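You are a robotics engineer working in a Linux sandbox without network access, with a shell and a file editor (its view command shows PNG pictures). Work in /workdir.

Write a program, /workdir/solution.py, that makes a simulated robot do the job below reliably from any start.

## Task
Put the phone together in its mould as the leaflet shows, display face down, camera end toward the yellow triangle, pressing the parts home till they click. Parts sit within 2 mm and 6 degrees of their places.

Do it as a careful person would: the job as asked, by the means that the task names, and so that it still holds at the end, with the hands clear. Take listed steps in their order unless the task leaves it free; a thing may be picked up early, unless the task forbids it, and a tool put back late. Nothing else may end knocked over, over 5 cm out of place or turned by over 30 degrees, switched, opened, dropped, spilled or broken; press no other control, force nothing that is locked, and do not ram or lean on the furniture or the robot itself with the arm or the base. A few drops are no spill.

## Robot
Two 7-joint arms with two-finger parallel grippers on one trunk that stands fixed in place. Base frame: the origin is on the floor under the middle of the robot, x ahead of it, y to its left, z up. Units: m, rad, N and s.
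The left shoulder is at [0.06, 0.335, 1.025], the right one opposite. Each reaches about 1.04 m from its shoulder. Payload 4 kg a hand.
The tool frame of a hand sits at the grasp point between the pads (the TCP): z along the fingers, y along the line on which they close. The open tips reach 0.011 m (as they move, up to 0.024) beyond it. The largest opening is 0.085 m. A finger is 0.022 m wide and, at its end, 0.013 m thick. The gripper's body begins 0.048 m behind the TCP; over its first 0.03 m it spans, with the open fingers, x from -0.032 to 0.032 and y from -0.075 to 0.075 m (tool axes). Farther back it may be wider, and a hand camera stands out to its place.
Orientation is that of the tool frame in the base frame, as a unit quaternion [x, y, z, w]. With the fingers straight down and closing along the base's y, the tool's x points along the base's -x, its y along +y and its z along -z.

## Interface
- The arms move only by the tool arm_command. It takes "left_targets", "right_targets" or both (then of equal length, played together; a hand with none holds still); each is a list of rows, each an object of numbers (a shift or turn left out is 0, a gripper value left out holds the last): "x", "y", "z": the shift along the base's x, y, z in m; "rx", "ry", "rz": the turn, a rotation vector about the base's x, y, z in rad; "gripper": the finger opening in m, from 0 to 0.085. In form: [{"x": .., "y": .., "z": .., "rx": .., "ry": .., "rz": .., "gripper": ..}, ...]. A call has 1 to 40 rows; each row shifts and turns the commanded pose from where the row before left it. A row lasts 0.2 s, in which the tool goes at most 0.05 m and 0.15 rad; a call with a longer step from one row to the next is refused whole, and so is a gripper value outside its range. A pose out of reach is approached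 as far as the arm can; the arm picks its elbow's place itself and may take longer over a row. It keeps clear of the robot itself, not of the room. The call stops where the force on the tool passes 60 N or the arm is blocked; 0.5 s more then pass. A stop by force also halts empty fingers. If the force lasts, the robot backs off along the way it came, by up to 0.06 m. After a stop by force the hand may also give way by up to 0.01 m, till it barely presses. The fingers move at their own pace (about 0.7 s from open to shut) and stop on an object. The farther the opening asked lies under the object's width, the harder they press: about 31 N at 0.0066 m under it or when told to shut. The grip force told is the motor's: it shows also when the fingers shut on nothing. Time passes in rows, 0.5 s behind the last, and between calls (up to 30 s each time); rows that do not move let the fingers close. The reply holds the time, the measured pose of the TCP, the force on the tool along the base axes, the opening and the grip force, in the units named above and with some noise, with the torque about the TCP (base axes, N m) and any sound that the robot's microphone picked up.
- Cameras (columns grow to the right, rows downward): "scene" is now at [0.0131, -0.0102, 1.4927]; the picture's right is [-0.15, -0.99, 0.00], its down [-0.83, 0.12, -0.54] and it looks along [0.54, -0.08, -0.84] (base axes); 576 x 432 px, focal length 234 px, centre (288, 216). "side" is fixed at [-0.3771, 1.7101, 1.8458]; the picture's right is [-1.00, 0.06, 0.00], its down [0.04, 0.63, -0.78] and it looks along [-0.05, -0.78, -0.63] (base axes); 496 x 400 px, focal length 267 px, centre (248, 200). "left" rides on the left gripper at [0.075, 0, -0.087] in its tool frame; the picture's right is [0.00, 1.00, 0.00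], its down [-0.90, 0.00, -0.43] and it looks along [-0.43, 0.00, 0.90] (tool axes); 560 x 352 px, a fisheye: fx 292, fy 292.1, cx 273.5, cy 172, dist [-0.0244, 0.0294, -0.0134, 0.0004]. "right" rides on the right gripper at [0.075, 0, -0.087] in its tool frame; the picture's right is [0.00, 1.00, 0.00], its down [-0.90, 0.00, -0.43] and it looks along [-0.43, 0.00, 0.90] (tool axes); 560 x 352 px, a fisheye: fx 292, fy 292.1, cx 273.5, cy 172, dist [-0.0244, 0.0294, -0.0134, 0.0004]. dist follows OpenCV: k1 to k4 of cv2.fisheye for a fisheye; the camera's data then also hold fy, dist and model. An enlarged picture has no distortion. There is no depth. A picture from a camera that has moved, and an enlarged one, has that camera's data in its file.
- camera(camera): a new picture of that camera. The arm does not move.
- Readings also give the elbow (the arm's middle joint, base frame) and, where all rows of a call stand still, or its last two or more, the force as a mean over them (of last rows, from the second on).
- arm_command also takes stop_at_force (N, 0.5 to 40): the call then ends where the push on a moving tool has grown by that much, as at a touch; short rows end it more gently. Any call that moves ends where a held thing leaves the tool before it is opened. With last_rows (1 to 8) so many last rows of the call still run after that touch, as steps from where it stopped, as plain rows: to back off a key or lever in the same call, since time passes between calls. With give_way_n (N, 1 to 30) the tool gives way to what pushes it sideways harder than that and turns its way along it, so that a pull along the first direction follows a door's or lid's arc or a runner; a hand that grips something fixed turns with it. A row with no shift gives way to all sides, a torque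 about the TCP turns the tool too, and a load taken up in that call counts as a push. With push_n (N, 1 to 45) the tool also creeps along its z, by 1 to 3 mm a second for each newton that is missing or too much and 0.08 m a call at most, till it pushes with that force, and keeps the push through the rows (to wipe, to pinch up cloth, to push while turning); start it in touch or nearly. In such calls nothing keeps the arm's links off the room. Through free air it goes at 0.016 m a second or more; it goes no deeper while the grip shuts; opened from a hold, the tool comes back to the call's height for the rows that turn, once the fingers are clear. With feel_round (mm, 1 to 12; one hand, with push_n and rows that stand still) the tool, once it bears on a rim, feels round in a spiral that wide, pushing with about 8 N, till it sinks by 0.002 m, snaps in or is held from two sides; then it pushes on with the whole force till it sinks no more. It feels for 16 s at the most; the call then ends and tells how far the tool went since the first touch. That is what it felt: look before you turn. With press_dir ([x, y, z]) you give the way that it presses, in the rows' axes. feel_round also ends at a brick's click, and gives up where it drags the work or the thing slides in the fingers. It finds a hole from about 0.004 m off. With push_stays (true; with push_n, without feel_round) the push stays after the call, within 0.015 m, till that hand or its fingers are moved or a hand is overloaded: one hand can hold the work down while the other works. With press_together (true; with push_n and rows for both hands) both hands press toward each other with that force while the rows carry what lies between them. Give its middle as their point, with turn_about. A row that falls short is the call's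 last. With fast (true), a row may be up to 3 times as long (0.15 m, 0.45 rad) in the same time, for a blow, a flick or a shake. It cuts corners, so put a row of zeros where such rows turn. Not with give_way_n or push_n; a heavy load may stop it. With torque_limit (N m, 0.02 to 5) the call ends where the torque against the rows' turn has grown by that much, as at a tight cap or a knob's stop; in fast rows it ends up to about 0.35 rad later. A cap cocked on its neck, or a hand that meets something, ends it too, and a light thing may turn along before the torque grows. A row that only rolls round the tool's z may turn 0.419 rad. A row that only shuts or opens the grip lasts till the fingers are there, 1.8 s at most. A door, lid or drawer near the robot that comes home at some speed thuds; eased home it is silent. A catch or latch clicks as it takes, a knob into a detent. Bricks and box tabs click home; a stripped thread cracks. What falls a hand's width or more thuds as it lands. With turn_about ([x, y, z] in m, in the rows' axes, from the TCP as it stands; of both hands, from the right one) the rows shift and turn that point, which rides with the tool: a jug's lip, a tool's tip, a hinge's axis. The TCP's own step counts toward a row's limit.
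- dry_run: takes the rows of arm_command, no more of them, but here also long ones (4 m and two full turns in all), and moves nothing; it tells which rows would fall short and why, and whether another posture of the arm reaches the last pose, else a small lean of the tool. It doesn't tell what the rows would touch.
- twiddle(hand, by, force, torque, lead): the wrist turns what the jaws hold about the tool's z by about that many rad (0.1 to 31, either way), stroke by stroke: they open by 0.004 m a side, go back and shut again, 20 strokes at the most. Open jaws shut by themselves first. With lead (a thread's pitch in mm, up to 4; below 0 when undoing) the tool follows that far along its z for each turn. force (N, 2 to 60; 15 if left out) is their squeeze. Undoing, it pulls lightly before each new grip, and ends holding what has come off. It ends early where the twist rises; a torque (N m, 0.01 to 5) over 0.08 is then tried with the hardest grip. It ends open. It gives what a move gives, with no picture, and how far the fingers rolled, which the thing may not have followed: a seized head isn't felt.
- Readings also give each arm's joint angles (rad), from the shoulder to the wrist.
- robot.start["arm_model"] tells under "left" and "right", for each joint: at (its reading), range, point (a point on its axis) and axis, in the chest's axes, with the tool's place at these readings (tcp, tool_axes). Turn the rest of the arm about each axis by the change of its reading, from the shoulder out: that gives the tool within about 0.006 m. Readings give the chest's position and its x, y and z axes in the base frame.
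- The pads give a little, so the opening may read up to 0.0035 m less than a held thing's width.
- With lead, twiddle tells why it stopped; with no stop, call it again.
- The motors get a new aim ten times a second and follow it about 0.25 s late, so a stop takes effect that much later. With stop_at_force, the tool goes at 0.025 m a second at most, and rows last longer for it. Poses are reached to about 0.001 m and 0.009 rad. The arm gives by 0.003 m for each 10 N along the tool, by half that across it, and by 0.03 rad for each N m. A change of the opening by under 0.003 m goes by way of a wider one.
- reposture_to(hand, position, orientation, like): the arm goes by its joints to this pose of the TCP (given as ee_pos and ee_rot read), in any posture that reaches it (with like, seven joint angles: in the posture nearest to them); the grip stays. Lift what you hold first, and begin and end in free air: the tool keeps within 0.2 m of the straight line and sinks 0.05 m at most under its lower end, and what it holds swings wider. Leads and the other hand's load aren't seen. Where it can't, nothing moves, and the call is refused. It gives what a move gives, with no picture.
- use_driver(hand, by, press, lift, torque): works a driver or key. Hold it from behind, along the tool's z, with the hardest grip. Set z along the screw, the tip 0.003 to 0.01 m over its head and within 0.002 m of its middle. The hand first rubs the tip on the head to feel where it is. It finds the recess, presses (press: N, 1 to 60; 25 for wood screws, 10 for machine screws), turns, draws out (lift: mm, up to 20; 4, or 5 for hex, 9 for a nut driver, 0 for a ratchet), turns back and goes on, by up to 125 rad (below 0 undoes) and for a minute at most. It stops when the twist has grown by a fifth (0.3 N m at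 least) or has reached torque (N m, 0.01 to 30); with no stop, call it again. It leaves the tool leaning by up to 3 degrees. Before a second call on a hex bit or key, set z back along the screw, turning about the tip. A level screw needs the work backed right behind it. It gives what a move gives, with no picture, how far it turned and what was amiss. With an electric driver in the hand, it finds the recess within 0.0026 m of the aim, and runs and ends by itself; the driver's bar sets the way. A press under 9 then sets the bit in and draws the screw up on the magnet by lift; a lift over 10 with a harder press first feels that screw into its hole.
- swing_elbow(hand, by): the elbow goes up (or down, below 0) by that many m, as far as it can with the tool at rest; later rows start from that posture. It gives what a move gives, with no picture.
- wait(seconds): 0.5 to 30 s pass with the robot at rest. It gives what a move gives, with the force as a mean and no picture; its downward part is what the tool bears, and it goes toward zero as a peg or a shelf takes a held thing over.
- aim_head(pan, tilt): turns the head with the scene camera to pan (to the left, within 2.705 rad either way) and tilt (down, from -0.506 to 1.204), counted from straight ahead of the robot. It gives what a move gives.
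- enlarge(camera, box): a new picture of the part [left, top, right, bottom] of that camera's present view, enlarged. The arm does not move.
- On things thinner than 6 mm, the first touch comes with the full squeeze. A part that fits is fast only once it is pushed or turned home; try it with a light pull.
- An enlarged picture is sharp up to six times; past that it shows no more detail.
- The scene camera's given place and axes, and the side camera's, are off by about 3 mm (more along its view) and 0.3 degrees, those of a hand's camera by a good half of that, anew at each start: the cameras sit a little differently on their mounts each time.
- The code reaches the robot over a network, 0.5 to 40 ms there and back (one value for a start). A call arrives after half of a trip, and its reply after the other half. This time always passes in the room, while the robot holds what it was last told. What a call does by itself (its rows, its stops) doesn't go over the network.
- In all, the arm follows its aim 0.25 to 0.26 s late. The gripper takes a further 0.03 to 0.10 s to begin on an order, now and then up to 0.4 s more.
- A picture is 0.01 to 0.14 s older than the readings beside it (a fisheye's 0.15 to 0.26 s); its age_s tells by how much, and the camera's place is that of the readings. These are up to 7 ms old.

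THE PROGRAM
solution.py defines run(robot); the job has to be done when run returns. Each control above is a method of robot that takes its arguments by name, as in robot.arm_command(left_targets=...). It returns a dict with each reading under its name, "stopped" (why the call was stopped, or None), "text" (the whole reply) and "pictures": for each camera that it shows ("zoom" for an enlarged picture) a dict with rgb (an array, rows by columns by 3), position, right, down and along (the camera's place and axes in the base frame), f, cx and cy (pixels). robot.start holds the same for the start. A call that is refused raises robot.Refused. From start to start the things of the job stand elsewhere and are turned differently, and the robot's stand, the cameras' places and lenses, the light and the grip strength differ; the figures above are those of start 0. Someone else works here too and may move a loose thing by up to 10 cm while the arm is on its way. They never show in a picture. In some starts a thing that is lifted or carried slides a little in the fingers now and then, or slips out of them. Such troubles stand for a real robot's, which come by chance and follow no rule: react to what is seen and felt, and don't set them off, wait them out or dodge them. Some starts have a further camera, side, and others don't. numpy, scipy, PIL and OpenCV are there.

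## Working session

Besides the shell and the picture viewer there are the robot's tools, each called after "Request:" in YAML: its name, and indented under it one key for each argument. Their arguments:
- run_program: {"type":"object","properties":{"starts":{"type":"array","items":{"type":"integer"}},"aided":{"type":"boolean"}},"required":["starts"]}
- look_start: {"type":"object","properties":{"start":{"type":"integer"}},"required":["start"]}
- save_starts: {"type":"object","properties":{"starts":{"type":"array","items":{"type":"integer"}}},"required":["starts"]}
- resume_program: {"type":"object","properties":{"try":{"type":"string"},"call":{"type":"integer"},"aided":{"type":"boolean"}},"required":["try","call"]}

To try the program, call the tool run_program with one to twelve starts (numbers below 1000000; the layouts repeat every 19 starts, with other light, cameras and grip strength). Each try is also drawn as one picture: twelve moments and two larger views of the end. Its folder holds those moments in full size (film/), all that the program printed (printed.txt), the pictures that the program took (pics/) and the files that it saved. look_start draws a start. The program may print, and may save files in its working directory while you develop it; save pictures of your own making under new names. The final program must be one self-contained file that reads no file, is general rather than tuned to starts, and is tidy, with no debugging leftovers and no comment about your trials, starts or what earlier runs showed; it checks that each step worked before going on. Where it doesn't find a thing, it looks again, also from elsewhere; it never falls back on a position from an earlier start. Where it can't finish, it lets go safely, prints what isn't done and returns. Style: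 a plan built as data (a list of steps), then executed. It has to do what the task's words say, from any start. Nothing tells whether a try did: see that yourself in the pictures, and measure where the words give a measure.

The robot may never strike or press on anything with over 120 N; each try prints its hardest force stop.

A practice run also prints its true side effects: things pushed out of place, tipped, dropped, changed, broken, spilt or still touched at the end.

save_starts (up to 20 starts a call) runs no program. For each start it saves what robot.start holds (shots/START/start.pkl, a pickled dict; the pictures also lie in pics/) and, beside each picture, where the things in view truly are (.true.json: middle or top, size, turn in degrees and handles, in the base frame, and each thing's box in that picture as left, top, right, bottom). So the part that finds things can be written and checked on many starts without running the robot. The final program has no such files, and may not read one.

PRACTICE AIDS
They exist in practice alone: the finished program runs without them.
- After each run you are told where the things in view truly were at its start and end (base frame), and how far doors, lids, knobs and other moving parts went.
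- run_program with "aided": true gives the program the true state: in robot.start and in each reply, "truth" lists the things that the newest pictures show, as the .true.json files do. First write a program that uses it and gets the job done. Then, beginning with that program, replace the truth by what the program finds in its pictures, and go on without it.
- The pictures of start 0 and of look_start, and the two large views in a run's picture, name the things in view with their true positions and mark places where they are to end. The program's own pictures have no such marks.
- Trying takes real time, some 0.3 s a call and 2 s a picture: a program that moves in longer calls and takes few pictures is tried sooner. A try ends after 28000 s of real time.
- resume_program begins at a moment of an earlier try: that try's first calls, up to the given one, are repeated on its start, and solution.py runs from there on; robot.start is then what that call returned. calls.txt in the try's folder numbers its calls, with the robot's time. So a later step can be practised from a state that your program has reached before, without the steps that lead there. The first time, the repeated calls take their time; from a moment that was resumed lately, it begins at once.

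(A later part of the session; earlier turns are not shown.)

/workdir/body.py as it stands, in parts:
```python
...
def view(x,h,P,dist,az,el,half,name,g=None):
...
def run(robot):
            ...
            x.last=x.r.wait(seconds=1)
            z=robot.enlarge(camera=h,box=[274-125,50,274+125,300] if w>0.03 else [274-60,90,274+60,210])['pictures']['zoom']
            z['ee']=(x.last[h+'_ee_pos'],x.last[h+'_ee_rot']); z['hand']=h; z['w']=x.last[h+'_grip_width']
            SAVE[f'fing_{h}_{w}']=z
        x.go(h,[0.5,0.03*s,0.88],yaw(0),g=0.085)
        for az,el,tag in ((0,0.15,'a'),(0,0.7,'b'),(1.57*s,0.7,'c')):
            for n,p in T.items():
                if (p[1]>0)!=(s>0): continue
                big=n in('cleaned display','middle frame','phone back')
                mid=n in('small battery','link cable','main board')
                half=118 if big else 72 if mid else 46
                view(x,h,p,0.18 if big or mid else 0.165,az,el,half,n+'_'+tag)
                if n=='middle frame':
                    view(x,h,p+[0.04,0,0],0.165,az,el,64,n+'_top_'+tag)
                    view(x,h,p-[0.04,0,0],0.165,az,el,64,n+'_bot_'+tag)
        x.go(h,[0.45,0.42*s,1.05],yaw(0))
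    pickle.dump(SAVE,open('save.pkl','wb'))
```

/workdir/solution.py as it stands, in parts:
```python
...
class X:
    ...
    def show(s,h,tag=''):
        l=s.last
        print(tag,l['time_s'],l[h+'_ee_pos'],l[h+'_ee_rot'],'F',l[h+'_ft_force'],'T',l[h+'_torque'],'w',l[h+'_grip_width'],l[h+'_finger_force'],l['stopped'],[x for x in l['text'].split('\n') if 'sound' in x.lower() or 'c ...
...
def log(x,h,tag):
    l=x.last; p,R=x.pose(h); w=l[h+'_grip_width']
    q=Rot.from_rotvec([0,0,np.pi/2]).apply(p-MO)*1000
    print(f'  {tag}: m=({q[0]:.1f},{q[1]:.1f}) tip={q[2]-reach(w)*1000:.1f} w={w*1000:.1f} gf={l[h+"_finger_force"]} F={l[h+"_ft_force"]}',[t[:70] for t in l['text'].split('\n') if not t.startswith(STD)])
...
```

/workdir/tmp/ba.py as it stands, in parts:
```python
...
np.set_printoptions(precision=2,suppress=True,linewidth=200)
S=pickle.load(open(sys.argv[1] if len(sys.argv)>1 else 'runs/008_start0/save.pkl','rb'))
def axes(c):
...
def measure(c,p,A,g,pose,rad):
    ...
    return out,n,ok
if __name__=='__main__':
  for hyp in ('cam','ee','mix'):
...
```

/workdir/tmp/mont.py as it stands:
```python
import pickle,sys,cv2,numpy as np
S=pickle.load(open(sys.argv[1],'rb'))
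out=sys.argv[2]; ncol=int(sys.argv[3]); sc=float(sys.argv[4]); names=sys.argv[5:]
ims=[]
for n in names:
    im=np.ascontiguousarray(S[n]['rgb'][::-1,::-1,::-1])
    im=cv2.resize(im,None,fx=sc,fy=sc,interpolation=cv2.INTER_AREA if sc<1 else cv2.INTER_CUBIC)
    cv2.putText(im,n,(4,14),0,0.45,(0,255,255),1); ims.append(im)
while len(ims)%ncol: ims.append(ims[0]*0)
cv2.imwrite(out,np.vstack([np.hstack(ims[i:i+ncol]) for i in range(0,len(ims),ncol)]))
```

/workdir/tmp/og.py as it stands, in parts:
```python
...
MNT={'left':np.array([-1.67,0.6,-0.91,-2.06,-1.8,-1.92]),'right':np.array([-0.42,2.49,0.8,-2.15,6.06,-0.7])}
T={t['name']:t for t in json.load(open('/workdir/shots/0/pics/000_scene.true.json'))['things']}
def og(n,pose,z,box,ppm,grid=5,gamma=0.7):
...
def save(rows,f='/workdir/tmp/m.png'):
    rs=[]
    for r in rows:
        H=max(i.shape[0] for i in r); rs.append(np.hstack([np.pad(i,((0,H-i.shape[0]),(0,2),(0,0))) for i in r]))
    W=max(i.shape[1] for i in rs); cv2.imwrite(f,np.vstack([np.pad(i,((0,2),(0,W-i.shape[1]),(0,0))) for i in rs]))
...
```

```bash
cd /workdir; head -c 5500 $(ls -d runs/*|tail -1)/printed.txt
```

```text
display
  settle 2
  gripped: m=(-189.2,-67.1) tip=-7.1 w=59.9 gf=30.1 F=[0.0, -0.3, 0.2] []
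  lifted: m=(-189.0,-66.6) tip=22.8 w=59.9 gf=30.2 F=[-0.1, 0.7, -0.1] []
  settle 4
  over: m=(-0.3,0.4) tip=1.7 w=59.9 gf=29.8 F=[-0.7, 0.6, -0.4] []
  touch: m=(-0.1,0.5) tip=-2.0 w=59.9 gf=30.2 F=[0.1, 0.2, 0.8] ['stopped in row 10 (left hand): the force on the tool changed by as muc']
  push: m=(-0.1,0.5) tip=-1.9 w=59.9 gf=29.8 F=[-0.6, -0.5, 1.1] []
  push: m=(0.3,0.6) tip=-2.1 w=59.9 gf=30.0 F=[0.6, 2.7, 2.1] []
  push: m=(0.3,0.6) tip=-2.1 w=59.9 gf=30.1 F=[-0.3, 1.7, 4.8] []
  push: m=(0.3,0.6) tip=-2.1 w=59.9 gf=30.2 F=[0.3, 2.2, 4.2] []
  push: m=(0.2,0.6) tip=-2.2 w=59.9 gf=29.9 F=[-1.2, 2.1, 5.4] []
  push: m=(0.2,0.6) tip=-2.2 w=59.9 gf=30.3 F=[-1.4, 2.7, 7.9] []
  push: m=(0.2,0.6) tip=-2.3 w=59.9 gf=30.1 F=[-1.7, 3.1, 8.3] []
  push: m=(0.2,0.6) tip=-2.3 w=59.9 gf=30.8 F=[-1.4, 3.6, 10.0] []
  eased: m=(0.2,0.6) tip=-2.2 w=59.9 gf=30.0 F=[-0.6, 0.7, 3.6] []
  open: m=(0.2,0.4) tip=-1.6 w=62.6 gf=0.1 F=[-0.2, -0.9, 0.5] []
  up: m=(0.8,0.2) tip=26.1 w=62.6 gf=0.0 F=[-0.1, 0.0, -0.2] []
   [('cleaned display', [0.505, -0.015, 0.759], -90.0, 0, [0.758, 0.76])]
frame
  settle 4
  gripped: m=(-99.1,-65.9) tip=-5.0 w=59.0 gf=17.9 F=[0.7, -0.5, -0.2] []
  lifted: m=(-98.9,-65.5) tip=25.8 w=59.0 gf=18.3 F=[-0.1, 0.1, -0.1] []
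  settle 8
  over: m=(-0.3,0.3) tip=6.1 w=59.0 gf=18.2 F=[-0.3, -0.6, -0.6] []
  touch: m=(0.0,0.8) tip=3.4 w=59.0 gf=18.5 F=[-0.4, -0.3, 0.5] ['stopped in row 10 (left hand): the force on the tool changed by as muc']
  push: m=(0.0,0.8) tip=3.2 w=59.0 gf=17.6 F=[0.0, 0.0, 3.3] []
  push: m=(0.0,0.8) tip=3.1 w=59.0 gf=18.1 F=[-0.2, 0.7, 2.6] []
  push: m=(0.0,0.8) tip=3.1 w=59.0 gf=17.8 F=[-1.2, 2.4, 5.2] []
  push: m=(0.0,0.8) tip=3.0 w=59.0 gf=18.0 F=[-1.6, 3.3, 6.4] []
  push: m=(-0.1,0.8) tip=2.9 w=59.0 gf=18.1 F=[-1.4, 2.2, 5.1] []
  push: m=(0.1,0.3) tip=2.1 w=59.2 gf=18.4 F=[-2.5, 1.3, 7.2] ['heard: snap']
  push: m=(0.1,0.3) tip=2.1 w=59.2 gf=18.4 F=[-2.5, 2.0, 7.6] []
  push: m=(0.1,0.3) tip=2.1 w=59.2 gf=18.3 F=[-1.6, 1.8, 7.8] []
  eased: m=(0.1,0.3) tip=2.1 w=59.2 gf=18.1 F=[-1.8, 1.1, 7.0] []
  open: m=(0.0,0.2) tip=3.0 w=63.0 gf=0.0 F=[0.2, 0.1, 0.2] []
  up: m=(1.2,0.5) tip=31.5 w=63.0 gf=0.2 F=[0.9, 0.1, -0.6] []
   [('middle frame', [0.505, -0.015, 0.762], -90.0, 0, [0.76, 0.764])]
selfie
  settle 3
  gripped: m=(207.5,-35.6) tip=-0.8 w=0.0 gf=22.1 F=[0.8, -1.3, 3.8] []
  lifted: m=(207.0,-37.1) tip=4.9 w=2.2 gf=0.1 F=[-0.4, 0.8, -0.1] ['stopped in row 3 (right hand): the held thing left the tool; the comma']
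  settle 5
  over: m=(14.6,56.3) tip=9.8 w=2.2 gf=0.0 F=[0.6, -0.6, -0.6] []
  touch: m=(14.9,56.6) tip=5.6 w=0.1 gf=3.0 F=[0.6, -0.5, 0.7] ['stopped in row 10 (right hand): the force on the tool changed by as mu']
  push: m=(14.9,56.6) tip=5.6 w=0.1 gf=2.9 F=[0.6, -0.1, -0.4] []
  push: m=(14.8,56.6) tip=5.4 w=0.1 gf=2.8 F=[-0.5, 0.1, 1.9] []
  push: m=(14.8,56.5) tip=5.3 w=0.1 gf=2.6 F=[0.2, 0.0, 3.2] []
  push: m=(14.7,56.4) tip=5.3 w=0.1 gf=2.5 F=[-0.7, -0.4, 3.9] []
  push: m=(14.6,56.5) tip=5.3 w=0.1 gf=3.0 F=[-0.1, -0.4, 4.2] []
  push: m=(14.5,56.5) tip=5.2 w=0.1 gf=2.4 F=[0.6, -0.5, 4.8] []
  push: m=(14.2,56.3) tip=4.9 w=0.1 gf=2.8 F=[-1.0, -0.6, 7.2] []
  push: m=(14.2,56.3) tip=5.0 w=0.1 gf=2.8 F=[0.2, -0.7, 8.2] []
  eased: m=(14.3,56.2) tip=5.0 w=0.1 gf=2.7 F=[0.6, 0.0, 5.4] []
  open: m=(14.2,56.3) tip=5.6 w=12.7 gf=0.3 F=[0.4, 1.3, 0.9] []
  up: m=(15.6,56.9) tip=32.2 w=12.7 gf=0.1 F=[0.4, 0.0, -0.5] []
   []
earpiece
  settle 11
  gripped: m=(204.8,-83.4) tip=-3.2 w=10.4 gf=22.5 F=[-0.2, 0.0, 0.2] []
  lifted: m=(204.6,-84.4) tip=27.0 w=10.4 gf=22.3 F=[0.6, 0.0, -0.5] []
  settle 7
  over: m=(-3.4,56.0) tip=8.8 w=10.4 gf=22.6 F=[0.6, -0.2, -0.5] []
  touch: m=(-3.5,56.3) tip=6.4 w=10.4 gf=22.6 F=[-0.1, -0.1, 0.9] ['stopped in row 9 (right hand): the force on the tool changed by as muc']
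  push: m=(-3.5,56.3) tip=6.4 w=10.4 gf=22.7 F=[0.2, 0.4, 0.4] []
  push: m=(-3.5,56.4) tip=6.3 w=10.1 gf=22.7 F=[-1.2, 0.0, 2.2] []
  push: m=(-3.6,56.2) tip=6.3 w=10.1 gf=22.5 F=[0.6, -0.5, 4.3] []
  push: m=(-3.8,56.0) tip=6.3 w=10.1 gf=23.1 F=[0.1, -0.7, 4.0] []
  push: m=(-4.0,55.8) tip=6.4 w=10.1 gf=22.7 F=[-0.4, -0.3, 6.3] []
  push: m=(-4.3,56.0) tip=6.3 w=10.1 gf=22.5 F=[-1.8, -1.4, 7.1] []
  push: m=(-4.8,56.8) tip=6.0 w=10.1 gf=22.3 F=[-1.5, -1.5, 9.1] []
  push: m=(-4.9,57.0) tip=6.0 w=10.1 gf=22.5 F=[-2.1, -1.1, 9.0] []
  eased: m=(-4.9,57.1) tip=6.1 w=10.1 gf=22.7 F=[-0.6, 0.4, 4.3] []
  open: m=(-4.8,57.0) tip=6.2 w=12.9 gf=0.1 F=[0.1, 0.6, -0.2] []
  up: m=(-4.0,56.4) tip=33.3 w=12.9 gf=0.0 F=[0.8, 0.6, 0.5] []
   [('earpiece', [0.562, -0.014, 0.765], -90.0, 8, [0.762, 0.768])]
board
  settle 7
  gripped: m=(-190.3,43.1) tip=-4.6 w=52.2 gf=16.6 F=[0.0, 0.4, 3.3] []
  lifted: m=(-189.9,42.5) tip=7.3 w=45.8 gf=0.1 F=[-0.6, 0.3, 1.5] ['stopped in row 4 (left hand): the held thing left the tool; the comman']
  settle 7
  over: m=(0.3,36.5) tip=5.5 w=47.5 gf=0.1 F=[-0.3, 0.1, 0.7] []
  touch: m=(0.1,36.0) tip=4.7 w=47.5 gf=0.2 F=[0.3, 0.2, 1.1] ['stopped in row 6 (left hand): the force on the tool changed by as much']
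  push: m=(0.2,36.1) tip=4.6 w=47.5 gf=0.7 F=[0.2, -0.1, 2.6] []
  push: m=(0.2,36.1) tip=4.6 w=47.9 gf=0.2 F=[-0.3, -0.2, 3.3] []
  push: m=(0.2,36.1) tip=4.6 w=47.9 gf=0.6 F=[-0.2, 0.0, 1.7] []
  push: m=(0.2,36.1) tip=4.5 w=47.9 gf=0.3 F=[-0.4, 1.4, 4.5] []
  push: m=(0.3,36.1) tip=4.4 w=47.9 gf=0.7 F=[-1.7, 0.7, 5.9] []
  push
```

```bash
cd /workdir
python3 tmp/mont.py runs/009_start0/save.pkl tmp/m.png 4 0.7 display_held frame_held frame_after selfie_held earpiece_held earpiece_touch earpiece_after board_held
```

```text
(no output)
```

View /workdir/tmp/m.png

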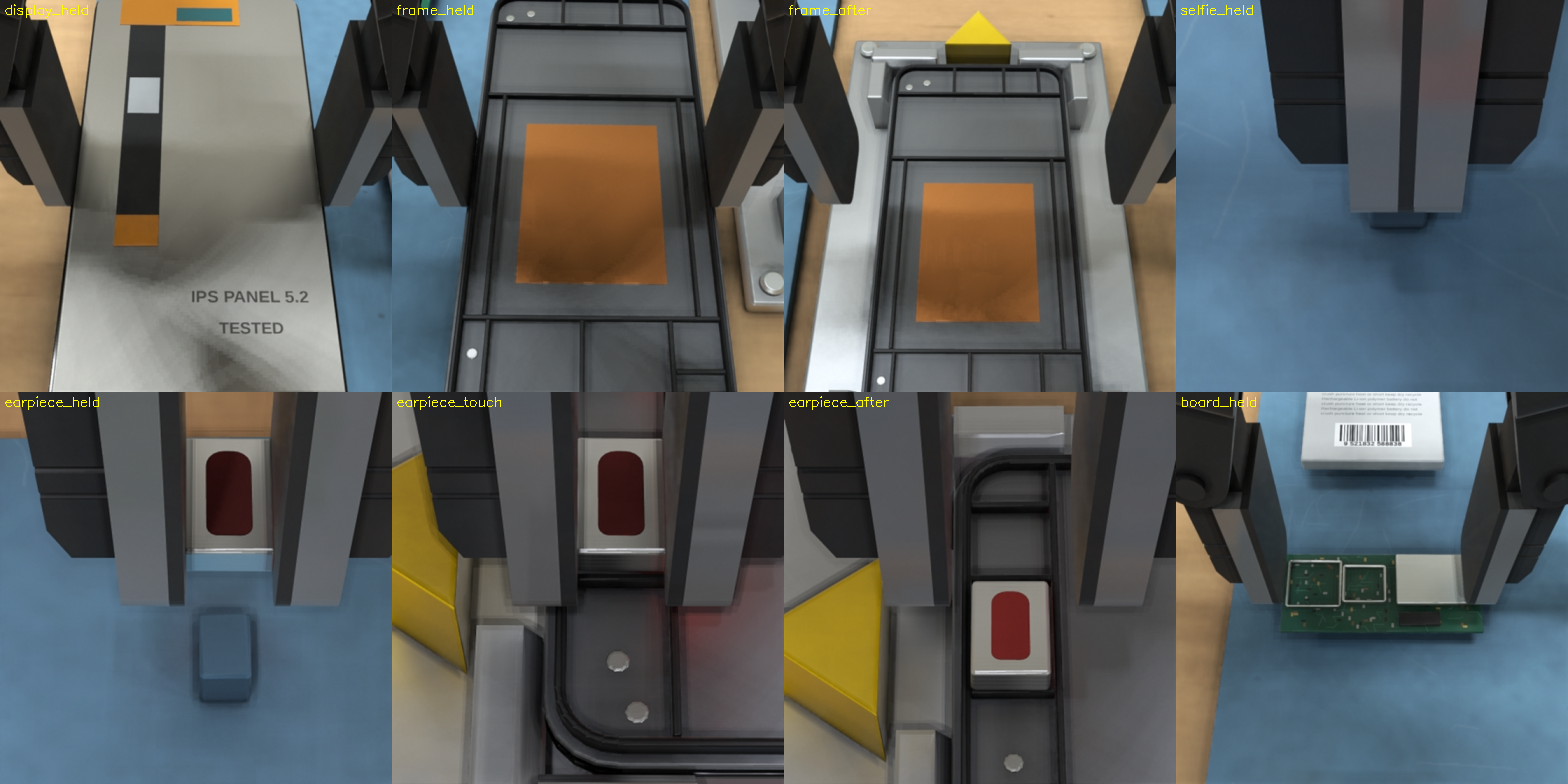

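```bash
cd /workdir; mkdir -p src
cat > src/a_models.py <<'E'
"""Assemble the phone in its mould, following the leaflet.

Lengths are millimetres and poses are 4 x 4 matrices; metres appear only in the calls to the robot.
A part's own frame has its origin in the middle of its underside and y toward the phone's camera end.
The mould's frame has its origin on the middle of the red bed and y toward the yellow triangle.
"""
import itertools
from collections import namedtuple

import cv2
import numpy as np
from scipy.spatial.transform import Rotation

# ------------------------------------------------------------------ poses


def pose(x=0.0, y=0.0, z=0.0, yaw=0.0):
    c, s = np.cos(yaw), np.sin(yaw)
    return np.array([[c, -s, 0, x], [s, c, 0, y], [0, 0, 1, z], [0, 0, 0, 1.0]])


def rigid(shift=(0, 0, 0), turn=(0, 0, 0)):
    result = pose(*shift)
    result[:3, :3] = cv2.Rodrigues(np.array(turn, float))[0]
    return result


def inverse(frame):
    return np.linalg.inv(frame)


def carry(frame, points):
    return np.asarray(points, float) @ frame[:3, :3].T + frame[:3, 3]


def yaw_of(frame):
    return np.arctan2(frame[1, 0], frame[0, 0])


def turn_of(frame):
    return Rotation.from_matrix(frame[:3, :3]).as_rotvec()


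def tilt_of(frame):
    return np.arccos(np.clip(frame[2, 2], -1, 1))


def wrap(angle, period=2 * np.pi):
    return (angle + period / 2) % period - period / 2


def levelled(frame):
    return pose(*frame[:3, 3], yaw_of(frame))


# ------------------------------------------------------------------ what the things look like

METAL, STEEL, FLOOR, RIM = (170, 170, 165), (140, 142, 142), (98, 100, 104), (70, 72, 76)
BLACK, CHARCOAL, GLASS, WHITE = (36, 36, 37), (78, 82, 88), (34, 38, 62), (205, 210, 215)
ORANGE, COPPER, GOLD, YELLOW = (205, 132, 38), (175, 112, 58), (170, 138, 52), (225, 190, 38)
RED, BED, BLUE, NAVY = (170, 52, 48), (165, 62, 58), (40, 78, 150), (36, 72, 125)
GREEN, TEAL, SHADE, PRINT = (42, 102, 70), (48, 106, 106), (16, 32, 40), (140, 145, 165)
MAT, WOOD = (92, 132, 162), (185, 146, 100)

Prism = namedtuple("Prism", "outline low high colour sharp")


def outline(x0, x1, y0, y1, radius=0.0):
    corners = [(x1 - radius, y1 - radius), (x0 + radius, y1 - radius),
               (x0 + radius, y0 + radius), (x1 - radius, y0 + radius)]
    arc = np.linspace(0, np.pi / 2, 7 if radius else 1)
    return np.array([(x + radius * np.cos(a + k * np.pi / 2), y + radius * np.sin(a + k * np.pi / 2))
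                     for k, (x, y) in enumerate(corners) for a in arc])


def box(x0, x1, y0, y1, low, high, colour, radius=0.0, sharp=True):
    """A block with rounded corners; sharp is false for a blur of print that has no edge to measure."""
    return [Prism(outline(x0, x1, y0, y1, radius), low, high, colour, sharp)]


def slab(width, length, high, colour, radius=0.0):
    return box(-width / 2, width / 2, -length / 2, length / 2, 0, high, colour, radius)


def disc(x, y, radius, low, high, colour):
    return box(x - radius, x + radius, y - radius, y + radius, low, high, colour, radius)


def fence(x, y, width, length, wall, low, high, colour, radius):
    outer, inner = (outline(x - width / 2 + d, x + width / 2 - d, y - length / 2 + d, y + length / 2 - d, radius - d)
                    for d in (0, wall))
    return [Prism(np.array([outer[k - 1], outer[k], inner[k], inner[k - 1]]), low, high, colour, True)
            for k in range(len(outer))]


def camera_module(side, high, colour, barrel, lens):
    return (slab(side, side, high, colour) + disc(0, 0, barrel, high, high + 0.9, BLACK)
            + disc(0, 0, lens, high + 0.9, high + 1, GLASS))


def moved(shape, x, y, z):
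    return [p._replace(outline=p.outline + (x, y), low=p.low + z, high=p.high + z) for p in shape]


def ribs(*lines):
    return [p for line in lines for p in box(*line, 1, 2.4, BLACK)]


def screws(radius, low, high, *places):
    return [p for x, y in places for p in disc(x, y, radius, low, high, METAL)]


def guides():
    return [p for sx, sy in itertools.product((-1, 1), repeat=2) for x, y in (((31, 37.5), (48.5, 64.5)),
                                                                             ((14.5, 37.5), (65, 71.5)))
            for p in box(*sorted(np.multiply(x, sx)), *sorted(np.multiply(y, sy)), -10, 5, STEEL, sharp=False)]


SHAPES = {
    "mould": box(-49.5, 49.5, -85, 93, -18, -10, METAL, sharp=False) + guides()
    + box(-20, 20, -62, 62, -10, -0.9, STEEL, sharp=False) + box(-19.9, 19.9, -62, 62, -0.9, 0, BED)
    + [Prism(np.array([(-12, 74.1), (12, 74.1), (0, 91.1)]), -10, 5, YELLOW, True)],
    "display": slab(60, 128, 1.8, BLACK, 8) + box(-29.5, 29.5, -63.5, 63.5, 1.8, 2, METAL, 7.5)
    + box(-19, -9, -14, 48.3, 2, 2.05, BLACK) + box(-18, -10, 16, 28.5, 2.05, 2.1, WHITE)
    + box(-19, -9, -22, -14, 2, 2.1, ORANGE) + box(-22, 12.4, 48.3, 61.3, 2, 2.1, ORANGE)
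    + box(-5.7, 10.3, 50, 55.5, 2.1, 2.15, TEAL),
    "middle frame": slab(60, 128, 0.99, RIM, 8) + box(-27.5, 27.5, -61.5, 61.5, 0.99, 1, FLOOR, 5.5)
    + box(-17, 17, -30, 15, 1, 1.05, COPPER) + fence(0, 0, 57.4, 125.4, 1.2, 1, 3, BLACK, 6.7)
    + ribs((-27.5, 27.5, 49.5, 50.5), (-27.5, 27.5, 23, 24), (-27.5, 27.5, -38.8, -37.8),
           (-9, -8, 50.5, 61.5), (8, 9, 50.5, 61.5), (20, 21, 50.5, 61.5),
           (-23.5, -22.5, -37.8, 23), (22.5, 23.5, -37.8, 23), (17.1, 27.5, -50.2, -49.2),
           (-22.7, -21.7, -61.5, -38.8), (-2.7, -1.7, -61.5, -38.8), (16.1, 17.1, -61.5, -38.8))
    + screws(1.1, 1, 1.3, (-24, 54), (-18, 56), (-25, -46), (21.5, -55)),
    "earpiece": slab(15, 10, 4, METAL) + box(-5.5, 5.5, -2.5, 2.5, 4, 4.15, RED, 2),
    "selfie camera": camera_module(10, 3.5, ORANGE, 3.8, 2),
    "main board": slab(54, 24.6, 0.8, GREEN) + box(4.1, 26.1, -4.4, 11.3, 0.8, 2.3, METAL)
    + fence(-18.8, 2.2, 15.2, 15.2, 0.7, 0.8, 1.9, METAL, 1) + fence(-4.9, 2.2, 12.2, 12.2, 0.7, 0.8, 1.9, METAL, 1)
    + box(4.4, 15.4, -10.9, -6.9, 0.8, 1.7, BLACK),
    "board cover": slab(23, 16.4, 2.4, BLACK, 1.3) + box(-10.6, 0, -7.3, 7.3, 2.4, 2.6, METAL)
    + screws(1.1, 2.4, 2.8, (8.5, -5.2), (8.5, 5.2)),
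    "wide camera": camera_module(9.8, 3, BLUE, 3.75, 1.9),
    "main camera": camera_module(12.8, 3.5, METAL, 4.9, 2.6),
    "vibration motor": disc(0, 0, 4.6, 0, 3.9, GOLD) + disc(0, 0, 3, 3.9, 4.2, BLACK),
    "charging board": slab(16.8, 21.5, 0.8, NAVY) + box(-2.9, 8.1, 5.3, 9.3, 0.8, 1.8, BLACK)
    + box(-4.4, 4.4, -10.9, -3.8, 0.8, 3.6, METAL, 0.8),
    "loudspeaker": slab(18, 21.4, 4.5, BLACK) + box(-7, 7, -0.9, 9, 4.5, 4.7, METAL)
    + box(-6, 6, -10.75, -7.5, 4.5, 4.6, CHARCOAL),
    "port cover": box(-8.2, -5.2, -6.5, 6.5, 0, 3.2, METAL) + box(5.2, 8.2, -6.5, 6.5, 0, 3.2, METAL)
    + box(-8.2, 8.2, -6.5, 6.5, 3.2, 4.1, METAL, 1),
    "battery": box(-22, 22, -30, 24.5, 0, 4.4, WHITE) + box(-22, 22, 24.5, 30, 0, 4.5, ORANGE)
    + box(-16, 16, 13, 18, 4.4, 4.45, PRINT, sharp=False) + box(-10.5, 10.5, -24, -15.5, 4.4, 4.45, STEEL, sharp=False),
    "link cable": box(-5.2, 5.2, -37.4, -33.4, 0, 2.9, METAL) + box(-5.2, 5.2, 33.4, 37.4, 0, 2.9, METAL)
    + box(-5.5, 5.5, -37.5, 22.3, 2.9, 3.4, BLACK) + box(-5.5, 5.5, 22.3, 37.6, 2.9, 3.4, ORANGE),
    "back": slab(60, 128, 6.9, TEAL, 8) + box(-25.6, 1.3, 32, 45.8, 6.9, 6.95, SHADE),
    "lens cover": slab(31, 18, 2.4, BLACK, 4.5) + disc(-6.4, 0, 6, 2.4, 2.7, METAL) + disc(-6.4, 0, 5, 2.7, 2.8, GLASS)
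    + disc(7.4, 0, 4, 2.4, 2.7, METAL) + disc(7.4, 0, 3, 2.7, 2.8, GLASS),
}


def bounds(shape):
    """The eight corners of the box round a shape."""
    points = np.vstack([p.outline for p in shape])
    (x0, y0), (x1, y1) = points.min(0), points.max(0)
    return np.array(list(itertools.product((x0, x1), (y0, y1), (min(p.low for p in shape), max(p.high for p in shape)))))


def radius_of(shape):
    return np.hypot(*bounds(shape)[:, :2].T).max()


def height_of(shape):
    return max(p.high for p in shape)


E
cat > src/b_vision.py <<'E'
# ------------------------------------------------------------------ seeing

Fit = namedtuple("Fit", "pose support")
Edges = namedtuple("Edges", "points tangents contrast")
TONES = np.array([[1 / 3, 1 / 3, 1 / 3], [0.9, 0, -0.9], [-0.6, 1.2, -0.6]], np.float32)


def tones(rgb):
    """Brightness and two hues on a log scale, where a change of light only adds a constant."""
    return np.log(np.asarray(rgb, np.float32) + 25) @ TONES.T


def fill(canvas, pixels, value):
    corners = np.round(np.clip(pixels, -1e5, 1e5) * 16).astype(np.int32)
    cv2.fillConvexPoly(canvas, cv2.convexHull(corners), value, cv2.LINE_8, 4)


def at_height(points, z):
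    return np.column_stack([points, np.full(len(points), z)])


def paint(shape, project, size):
    """Draw a shape seen from above, layer by layer. Gives a picture of face numbers and the faces' tones."""
    faces = np.zeros(size, np.int32)
    levels = sorted({z for p in shape for z in (p.low, p.high)})
    for low, high in zip(levels, levels[1:]):
        layer = [(k, p, project(at_height(p.outline, high))) for k, p in enumerate(shape) if p.low <= low < p.high]
        for k, p, top in layer:
            fill(faces, np.vstack([project(at_height(p.outline, low)), top]), 2 * k + 1)
        for k, p, top in layer:
            if p.high == high:
                fill(faces, top, 2 * k + 2)
    colours = [(0, 0, 0)] + [np.multiply(p.colour, shading) for p in shape for shading in (0.6, 1)]
    return faces, tones(colours)


class View:
    """An enlarged picture with the pose of its camera, and the pixels that the fingers hide."""

    def __init__(self, picture, camera, tool=None):
        self.image = tones(picture["rgb"])
        self.f, self.centre = picture["f"], np.array([picture["cx"], picture["cy"]])
        self.camera, self.tool = camera, tool
        self.hidden = np.zeros(self.image.shape[:2], np.uint8)
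        self.cache = {}

    def pixels(self, seen):
        return self.f * seen[..., :2] / np.maximum(seen[..., 2:], 1) + self.centre

    def project(self, points, frame=np.eye(4)):
        return self.pixels(carry(inverse(self.camera) @ frame, points))

    def scale(self, frame):
        """Pixels to the millimetre at a frame's origin."""
        return self.f / max(carry(inverse(self.camera), frame[:3, 3])[2], 1)

    def read(self, layer, pixels, blend=cv2.INTER_LINEAR, outside=0):
        grid = pixels.reshape(len(pixels), -1, 2).astype(np.float32)
        values = cv2.remap(layer, grid, None, blend, borderMode=cv2.BORDER_CONSTANT, borderValue=(outside,) * 4)
        return values.reshape(pixels.shape[:-1] + layer.shape[2:])

    def shows(self, pixels):
        return self.read(self.hidden, pixels, cv2.INTER_NEAREST, outside=1) == 0

    def steps(self, pixels, normals, contrast, blur):
        """How strong an edge of the expected direction and contrast is at these pixels (last axis: edge)."""
        blur = round(max(blur, 1.0), 1)
        if blur not in self.cache:
            soft = cv2.GaussianBlur(self.image, (0, 0), blur) * (blur * 2.5 / 8)
            self.cache[blur] = [cv2.Sobel(soft, cv2.CV_32F, *order) for order in ((1, 0), (0, 1))]
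        du, dv = (self.read(layer, pixels) for layer in self.cache[blur])
        nu, nv = normals[:, :1].astype(np.float32), normals[:, 1:].astype(np.float32)
        across, along = du * nu + dv * nv, dv * nu - du * nv
        signed = np.einsum("...k,...k->...", across, contrast.astype(np.float32))
        strength = np.where(contrast.any(1), signed, 0.6 * np.linalg.norm(across, axis=-1))
        return strength - 0.4 * np.linalg.norm(along, axis=-1)


def edge_pixels(view, edges, seen):
    """Where edges fall in a picture when their shape stands at `seen` in the camera's frame, and their normals."""
    pixels = view.pixels(carry(seen, edges.points))
    run = view.pixels(carry(seen, edges.points + 0.1 * edges.tangents)) - pixels
    run /= np.maximum(np.linalg.norm(run, axis=1, keepdims=True), 1e-9)
    return pixels, run[:, ::-1] * (-1, 1)


def visible_edges(view, shape, frame, around=()):
    """Sample the edges of a shape that the view should show. `around` hides some and backs others."""
    spacing = np.clip(radius_of(shape) / 30, 0.45, 1.6)
    scene = list(shape) + list(around)
    faces, colours = paint(scene, lambda points: view.project(points, frame), view.hidden.shape)
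    samples = []
    for k, prism in enumerate(shape):
        for a, b in zip(prism.outline, np.roll(prism.outline, -1, 0)):
            length = np.hypot(*(b - a))
            if prism.sharp and length > spacing / 3:
                count = max(1, int(length / spacing))
                samples += [(*(a + (b - a) * (n + 0.5) / count), z, *((b - a) / length), 0, k, z == prism.high)
                            for n in range(count) for z in (prism.low, prism.high)]
    samples = np.array(samples)
    edges, owner, top = Edges(samples[:, :3], samples[:, 3:6], None), samples[:, 6], samples[:, 7] > 0
    pixels, normals = edge_pixels(view, edges, inverse(view.camera) @ frame)
    inner, outer = (view.read(faces.astype(np.float32), pixels + side * normals, cv2.INTER_NEAREST).astype(int)
                    for side in (-2, 2))
    owned = np.where(top, inner == 2 * owner + 2, (inner == 2 * owner + 1) | (inner == 2 * owner + 2))
    eye = carry(inverse(frame), view.camera[:3, 3]) - edges.points
    facing = np.cross(eye, edges.tangents)[:, 2] > 0
    step = colours[outer] - colours[inner]
    size = np.linalg.norm(step, axis=1)
    keep = (owned & (top | facing) & ((outer == 0) | (size > 0.25)) & (top | (outer != inner))
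            & view.shows(pixels - 4 * normals) & view.shows(pixels + 4 * normals))
    contrast = step / np.maximum(size, 1e-6)[:, None] * (outer > 0)[:, None]
    return Edges(edges.points[keep], edges.tangents[keep], contrast[keep])


def shaken(frame, vector, radius):
    """Move a frame in its own axes; turns are given as the travel at that radius."""
    return frame @ rigid(vector[:3], np.divide(vector[3:], radius))


def sweep(view, shape, frame, spans, around=()):
    """Try all poses within `spans` (three shifts, three turns) of a frame for the one whose edges show best."""
    edges = visible_edges(view, shape, frame, around)
    if len(edges.points) < 12:
        return frame
    edges = Edges(*(column[::1 + len(column) // 220] for column in edges))
    grids = [np.linspace(-span, span, 1 + 2 * int(np.ceil(span / step))) for span, step in zip(spans, [0.4] * 3 + [0.7] * 3)]
    shifts = np.array(list(itertools.product(*grids[:3])))
    radius, blur, to_camera = radius_of(shape), 0.3 * view.scale(frame), inverse(view.camera)
    offsets = shifts @ (to_camera @ frame)[:3, :3].T
    best = (-np.inf, frame)
    for turn in itertools.product(*grids[3:]):
        seen = to_camera @ shaken(frame, (0, 0, 0, *turn), radius)
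        pixels = view.pixels(carry(seen, edges.points) + offsets[:, None])
        steps = view.steps(pixels, edge_pixels(view, edges, seen)[1], edges.contrast, blur)
        scores = np.tanh(steps / 0.3).clip(-0.3).mean(1) - 0.004 * (np.linalg.norm(shifts, axis=1) + np.linalg.norm(turn))
        if scores.max() > best[0]:
            best = (scores.max(), shaken(frame, (*shifts[scores.argmax()], *turn), radius))
    return best[1]


def match_edges(view, edges, seen, reach):
    """For each edge sample, the pixel of the best edge within reach, its normal and how far to trust it."""
    scale = view.f / seen[2, 3]
    pixels, normals = edge_pixels(view, edges, seen)
    span = max(reach * scale, 2.0)
    ladder = np.linspace(-span, span, 21)
    steps = view.steps(pixels + ladder[:, None, None] * normals, normals, edges.contrast, 0.12 * scale)
    middle = steps[1:-1]
    peaks = np.where((middle >= steps[:-2]) & (middle > steps[2:]), middle, 0)
    rung = (np.tanh(peaks / 0.6) * (1 - 0.5 * (ladder[1:-1, None] / span) ** 2)).argmax(0)
    column = np.arange(len(pixels))
    before, peak, after = (steps[rung + k, column] for k in range(3))
    fraction = np.clip(0.5 * (before - after) / np.minimum(before - 2 * peak + after, -1e-6), -0.5, 0.5)
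    offset = ladder[rung + 1] + fraction * (ladder[1] - ladder[0])
    trust = np.clip((peaks[rung, column] - 0.04) / 0.2, 0, 1) * np.where(edges.contrast.any(1), 1, 0.6)
    return pixels + offset[:, None] * normals, normals / scale, trust


def align(views, edges, seen_at, slack, reaches=(1.0, 0.7, 0.5, 0.4)):
    """Find the numbers for which seen_at(numbers), a shape's pose in each camera, lays its edges on the pictures'.

    `slack` is how far each number is expected to lie from zero. Gives them and the share of edges that agree.
    """
    numbers, slack = np.zeros(len(slack)), np.maximum(slack, 1e-4)
    if sum(len(e.points) for e in edges) < 12:
        return numbers, 0.0
    pairs = [k for k, e in enumerate(edges) if len(e.points)]
    for reach in reaches:
        seen = seen_at(numbers)
        matches = [match_edges(views[k], edges[k], seen[k], reach) for k in pairs]
        trust = np.concatenate([match[2] for match in matches])

        def misses(values):
            frames = seen_at(values)
            return np.concatenate([((views[k].pixels(carry(frames[k], edges[k].points)) - found) * normals).sum(1)
                                   for k, (found, normals, _) in zip(pairs, matches)])

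        now = misses(numbers)
        slopes = np.column_stack([(misses(numbers + nudge) - now) / 1e-3 for nudge in 1e-3 * np.eye(len(numbers))])
        change = np.zeros(len(numbers))
        for _ in range(5):
            weights = trust / (1 + ((now + slopes @ change) / (0.35 * reach)) ** 2) / 0.35 ** 2
            change = np.linalg.solve(slopes.T * weights @ slopes + np.diag(slack ** -2.0),
                                     -slopes.T @ (weights * now) - numbers / slack ** 2)
        numbers = numbers + change
    agree = (np.abs(misses(numbers)) < 0.3) & (trust > 0.15)
    return numbers, agree.mean()


def refine(views, shape, frame, slack, around=(), frames=None):
    """Fit a shape's pose to one view or more, starting within a millimetre of it."""
    radius = radius_of(shape)
    edges = [visible_edges(view, shape, frame, around) for view in views]
    to_cameras = [inverse(view.camera) for view in views]
    numbers, support = align(views, edges, lambda v: [c @ shaken(frame, v, radius) for c in to_cameras], slack)
    return Fit(shaken(frame, numbers, radius), support)


def candidates(view, shape, centre, span, yaws, ground=MAT, count=1):
    """Search a level square round `centre` for a shape on a plain ground. Gives (score, pose), best first."""
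    radius, top = radius_of(shape), height_of(shape)
    pitch = max(np.sqrt(radius) / 4.5, 1 / view.scale(pose(*centre)))
    rim = int(round(np.clip(radius / 3, 3, 6) / pitch))
    half = int(np.ceil((radius + top) / pitch)) + rim + 1
    ticks = np.arange(-int(span / pitch) - half, int(span / pitch) + half + 1) * pitch
    plane = np.stack(np.broadcast_arrays(ticks[None] + centre[0], ticks[:, None] + centre[1], centre[2] + top), -1)
    pixels = view.project(plane)
    soft = cv2.GaussianBlur(view.image, (0, 0), 0.5 * pitch * view.scale(pose(*centre)))
    emphasis = np.array([0.7, 1, 1], np.float32)
    shown = view.shows(pixels)
    image = np.where(shown[..., None], view.read(soft, pixels), tones(ground)) * emphasis
    power = (image ** 2).sum(-1)
    sight = np.add(centre, (0, 0, top)) - view.camera[:3, 3]
    best = np.full((len(ticks) - 2 * half,) * 2, -np.inf)
    best_yaw = np.zeros(best.shape)
    for yaw in yaws:
        def project(points):
            turned = carry(pose(yaw=yaw), points)
            return (turned[:, :2] + (top - turned[:, 2:]) * sight[:2] / sight[2]) * (2 / pitch) + 2 * half + 0.5

        faces, colours = paint(shape, project, (4 * half + 2,) * 2)
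        colours[0] = tones(ground)
        template = cv2.GaussianBlur(cv2.resize(colours[faces], None, fx=0.5, fy=0.5, interpolation=cv2.INTER_AREA),
                                    (0, 0), 0.6) * emphasis
        mask = cv2.dilate((faces[::2, ::2] > 0).astype(np.float32), cv2.getStructuringElement(cv2.MORPH_ELLIPSE, (2 * rim + 1,) * 2))
        mask /= mask.sum()
        template -= np.tensordot(mask, template, 2)
        variance = (mask * (template ** 2).sum(-1)).sum()
        means = [cv2.matchTemplate(np.ascontiguousarray(image[..., k]), mask, cv2.TM_CCORR) for k in range(3)]
        spread = cv2.matchTemplate(power, mask, cv2.TM_CCORR) - sum(mean ** 2 for mean in means)
        score = 2 * cv2.matchTemplate(image, template * mask[..., None], cv2.TM_CCORR) / (variance + spread.clip(0))
        best_yaw[score > best] = yaw
        best = np.maximum(best, score)
    found = []
    for _ in range(count):
        row, column = np.unravel_index(best.argmax(), best.shape)
        found.append((float(best[row, column]), pose(*plane[row + half, column + half, :2], centre[2], best_yaw[row, column])))
        cv2.circle(best, (int(column), int(row)), int(radius / pitch), -np.inf, -1)
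    return found


def yaw_range(shape, middle, span):
    step = min(2.2 / radius_of(shape), np.radians(12))
    return middle + np.linspace(-span, span, 1 + 2 * int(np.ceil(span / step)))


E
cat > tmp/tv.py <<'E'
import sys,pickle,json,time
exec(open('/workdir/src/a_models.py').read()+open('/workdir/src/b_vision.py').read())
np.set_printoptions(precision=2,suppress=True,linewidth=200)
NOM=pose(75,0,-87.3); NOM[:3,:3]=Rotation.from_matrix(np.array([[0,1,0],[-0.9028,0,-0.4302],[-0.4302,0,0.9028]]).T).as_matrix()
MNT={'left':np.array([-1.67,0.6,-0.91,-2.06,-1.8,-1.92]),'right':np.array([-0.42,2.49,0.8,-2.15,6.06,-0.7])}
def mk(c):
    T=pose(*np.array(c['ee'][0])*1000); T[:3,:3]=Rotation.from_quat(c['ee'][1]).as_matrix()
    m=MNT[c['hand']]
    v=View(c,T@pose(*m[:3])@NOM@rigid(turn=m[3:]/1000),T); v.rgb=c['rgb']; return v
def overlay(v,shape,frame,around=(),crop=True,size=330):
    im=np.ascontiguousarray(v.rgb[:,:,::-1]).copy(); e=visible_edges(v,shape,frame,around)
    im[v.hidden>0]=im[v.hidden>0]*0.7+(0,0,60)
    if len(e.points):
        seen=inverse(v.camera)@frame; px,n=edge_pixels(v,e,seen); f,nn,tr=match_edges(v,e,seen,0.4)
    else: px=f=nn=tr=np.zeros((0,2))
    b=v.project(bounds(shape),frame); c=(b.max(0)+b.min(0))/2; h=(b.max(0)-b.min(0)).max()*0.6 if crop else 280
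    if not crop: c=np.array([280,280.])
    k=size/2/h; A=np.array([[-k,0,size/2+k*c[0]],[0,-k,size/2+k*c[1]]]); im=cv2.warpAffine(im,A,(size,size),flags=cv2.INTER_CUBIC)
    for p,q,n_,t,cc in zip(px,f,nn,tr,e.contrast):
        ok=abs((p-q)@n_)<0.3 and t>0.15; u=A@[*p,1]
        cv2.circle(im,(int(u[0]*16),int(u[1]*16)),10,((0,255,0) if cc.any() else (255,255,0)) if ok else (0,0,255),-1,cv2.LINE_AA,4)
    return im
def grid(ims,n,f='/workdir/tmp/m.png'):
    ims=list(ims)
    while len(ims)%n: ims.append(ims[0]*0)
    cv2.imwrite(f,np.vstack([np.hstack(ims[i:i+n]) for i in range(0,len(ims),n)]))
ALIAS={'cleaned display':'display','small battery':'battery','phone back':'back'}
if __name__=='__main__':
    S=pickle.load(open('runs/008_start0/save.pkl','rb'))
    ims=[]
    for t in json.load(open('/workdir/shots/0/pics/000_scene.true.json'))['things']:
        n=t['name']; sh=SHAPES[ALIAS.get(n,n)]; T0=pose(t['centre'][0]*1000,t['centre'][1]*1000,753,np.radians(t['yaw'])); out=[];V=[]
        t0=time.time()
        for k in 'abc':
            v=mk(S[n+'_'+k]); V.append(v)
            s,T=candidates(v,sh,T0[:3,3]+[4,-3,0],12,yaw_range(sh,-np.pi/2,0.3))[0]
            T=sweep(v,sh,T,(1.6,1.6,0,0,0,1.4)); F=refine([v],sh,T,(2,2,0,0,0,2)); d=inverse(T0)@F.pose
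            out.append(f'{s:.2f} {F.support:.2f} ({d[0,3]:5.2f},{d[1,3]:5.2f},{np.degrees(yaw_of(d)):4.1f})')
            if k=='b': ims.append(overlay(v,sh,F.pose))
        F=refine(V,sh,F.pose,(2,2,2,0,0,2))
        print(f'{n:16s}',' | '.join(out),f'| z {F.pose[2,3]-753:.2f} {F.support:.2f} {time.time()-t0:.1f}s')
    grid(ims,6)
E
python3 tmp/tv.py
```

```text
Traceback (most recent call last):
  File "/workdir/tmp/tv.py", line 37, in <module>
    T=sweep(v,sh,T,(1.6,1.6,0,0,0,1.4)); F=refine([v],sh,T,(2,2,0,0,0,2)); d=inverse(T0)@F.pose
  File "<string>", line 309, in sweep
  File "<string>", line 244, in steps
cv2.error: OpenCV(4.12.0) /io/opencv/modules/imgproc/src/filter.simd.hpp:3096: error: (-213:The function/feature is not implemented) Unsupported combination of buffer format (=22), and destination format (=21) in function 'getLinearColumnFilter'
```

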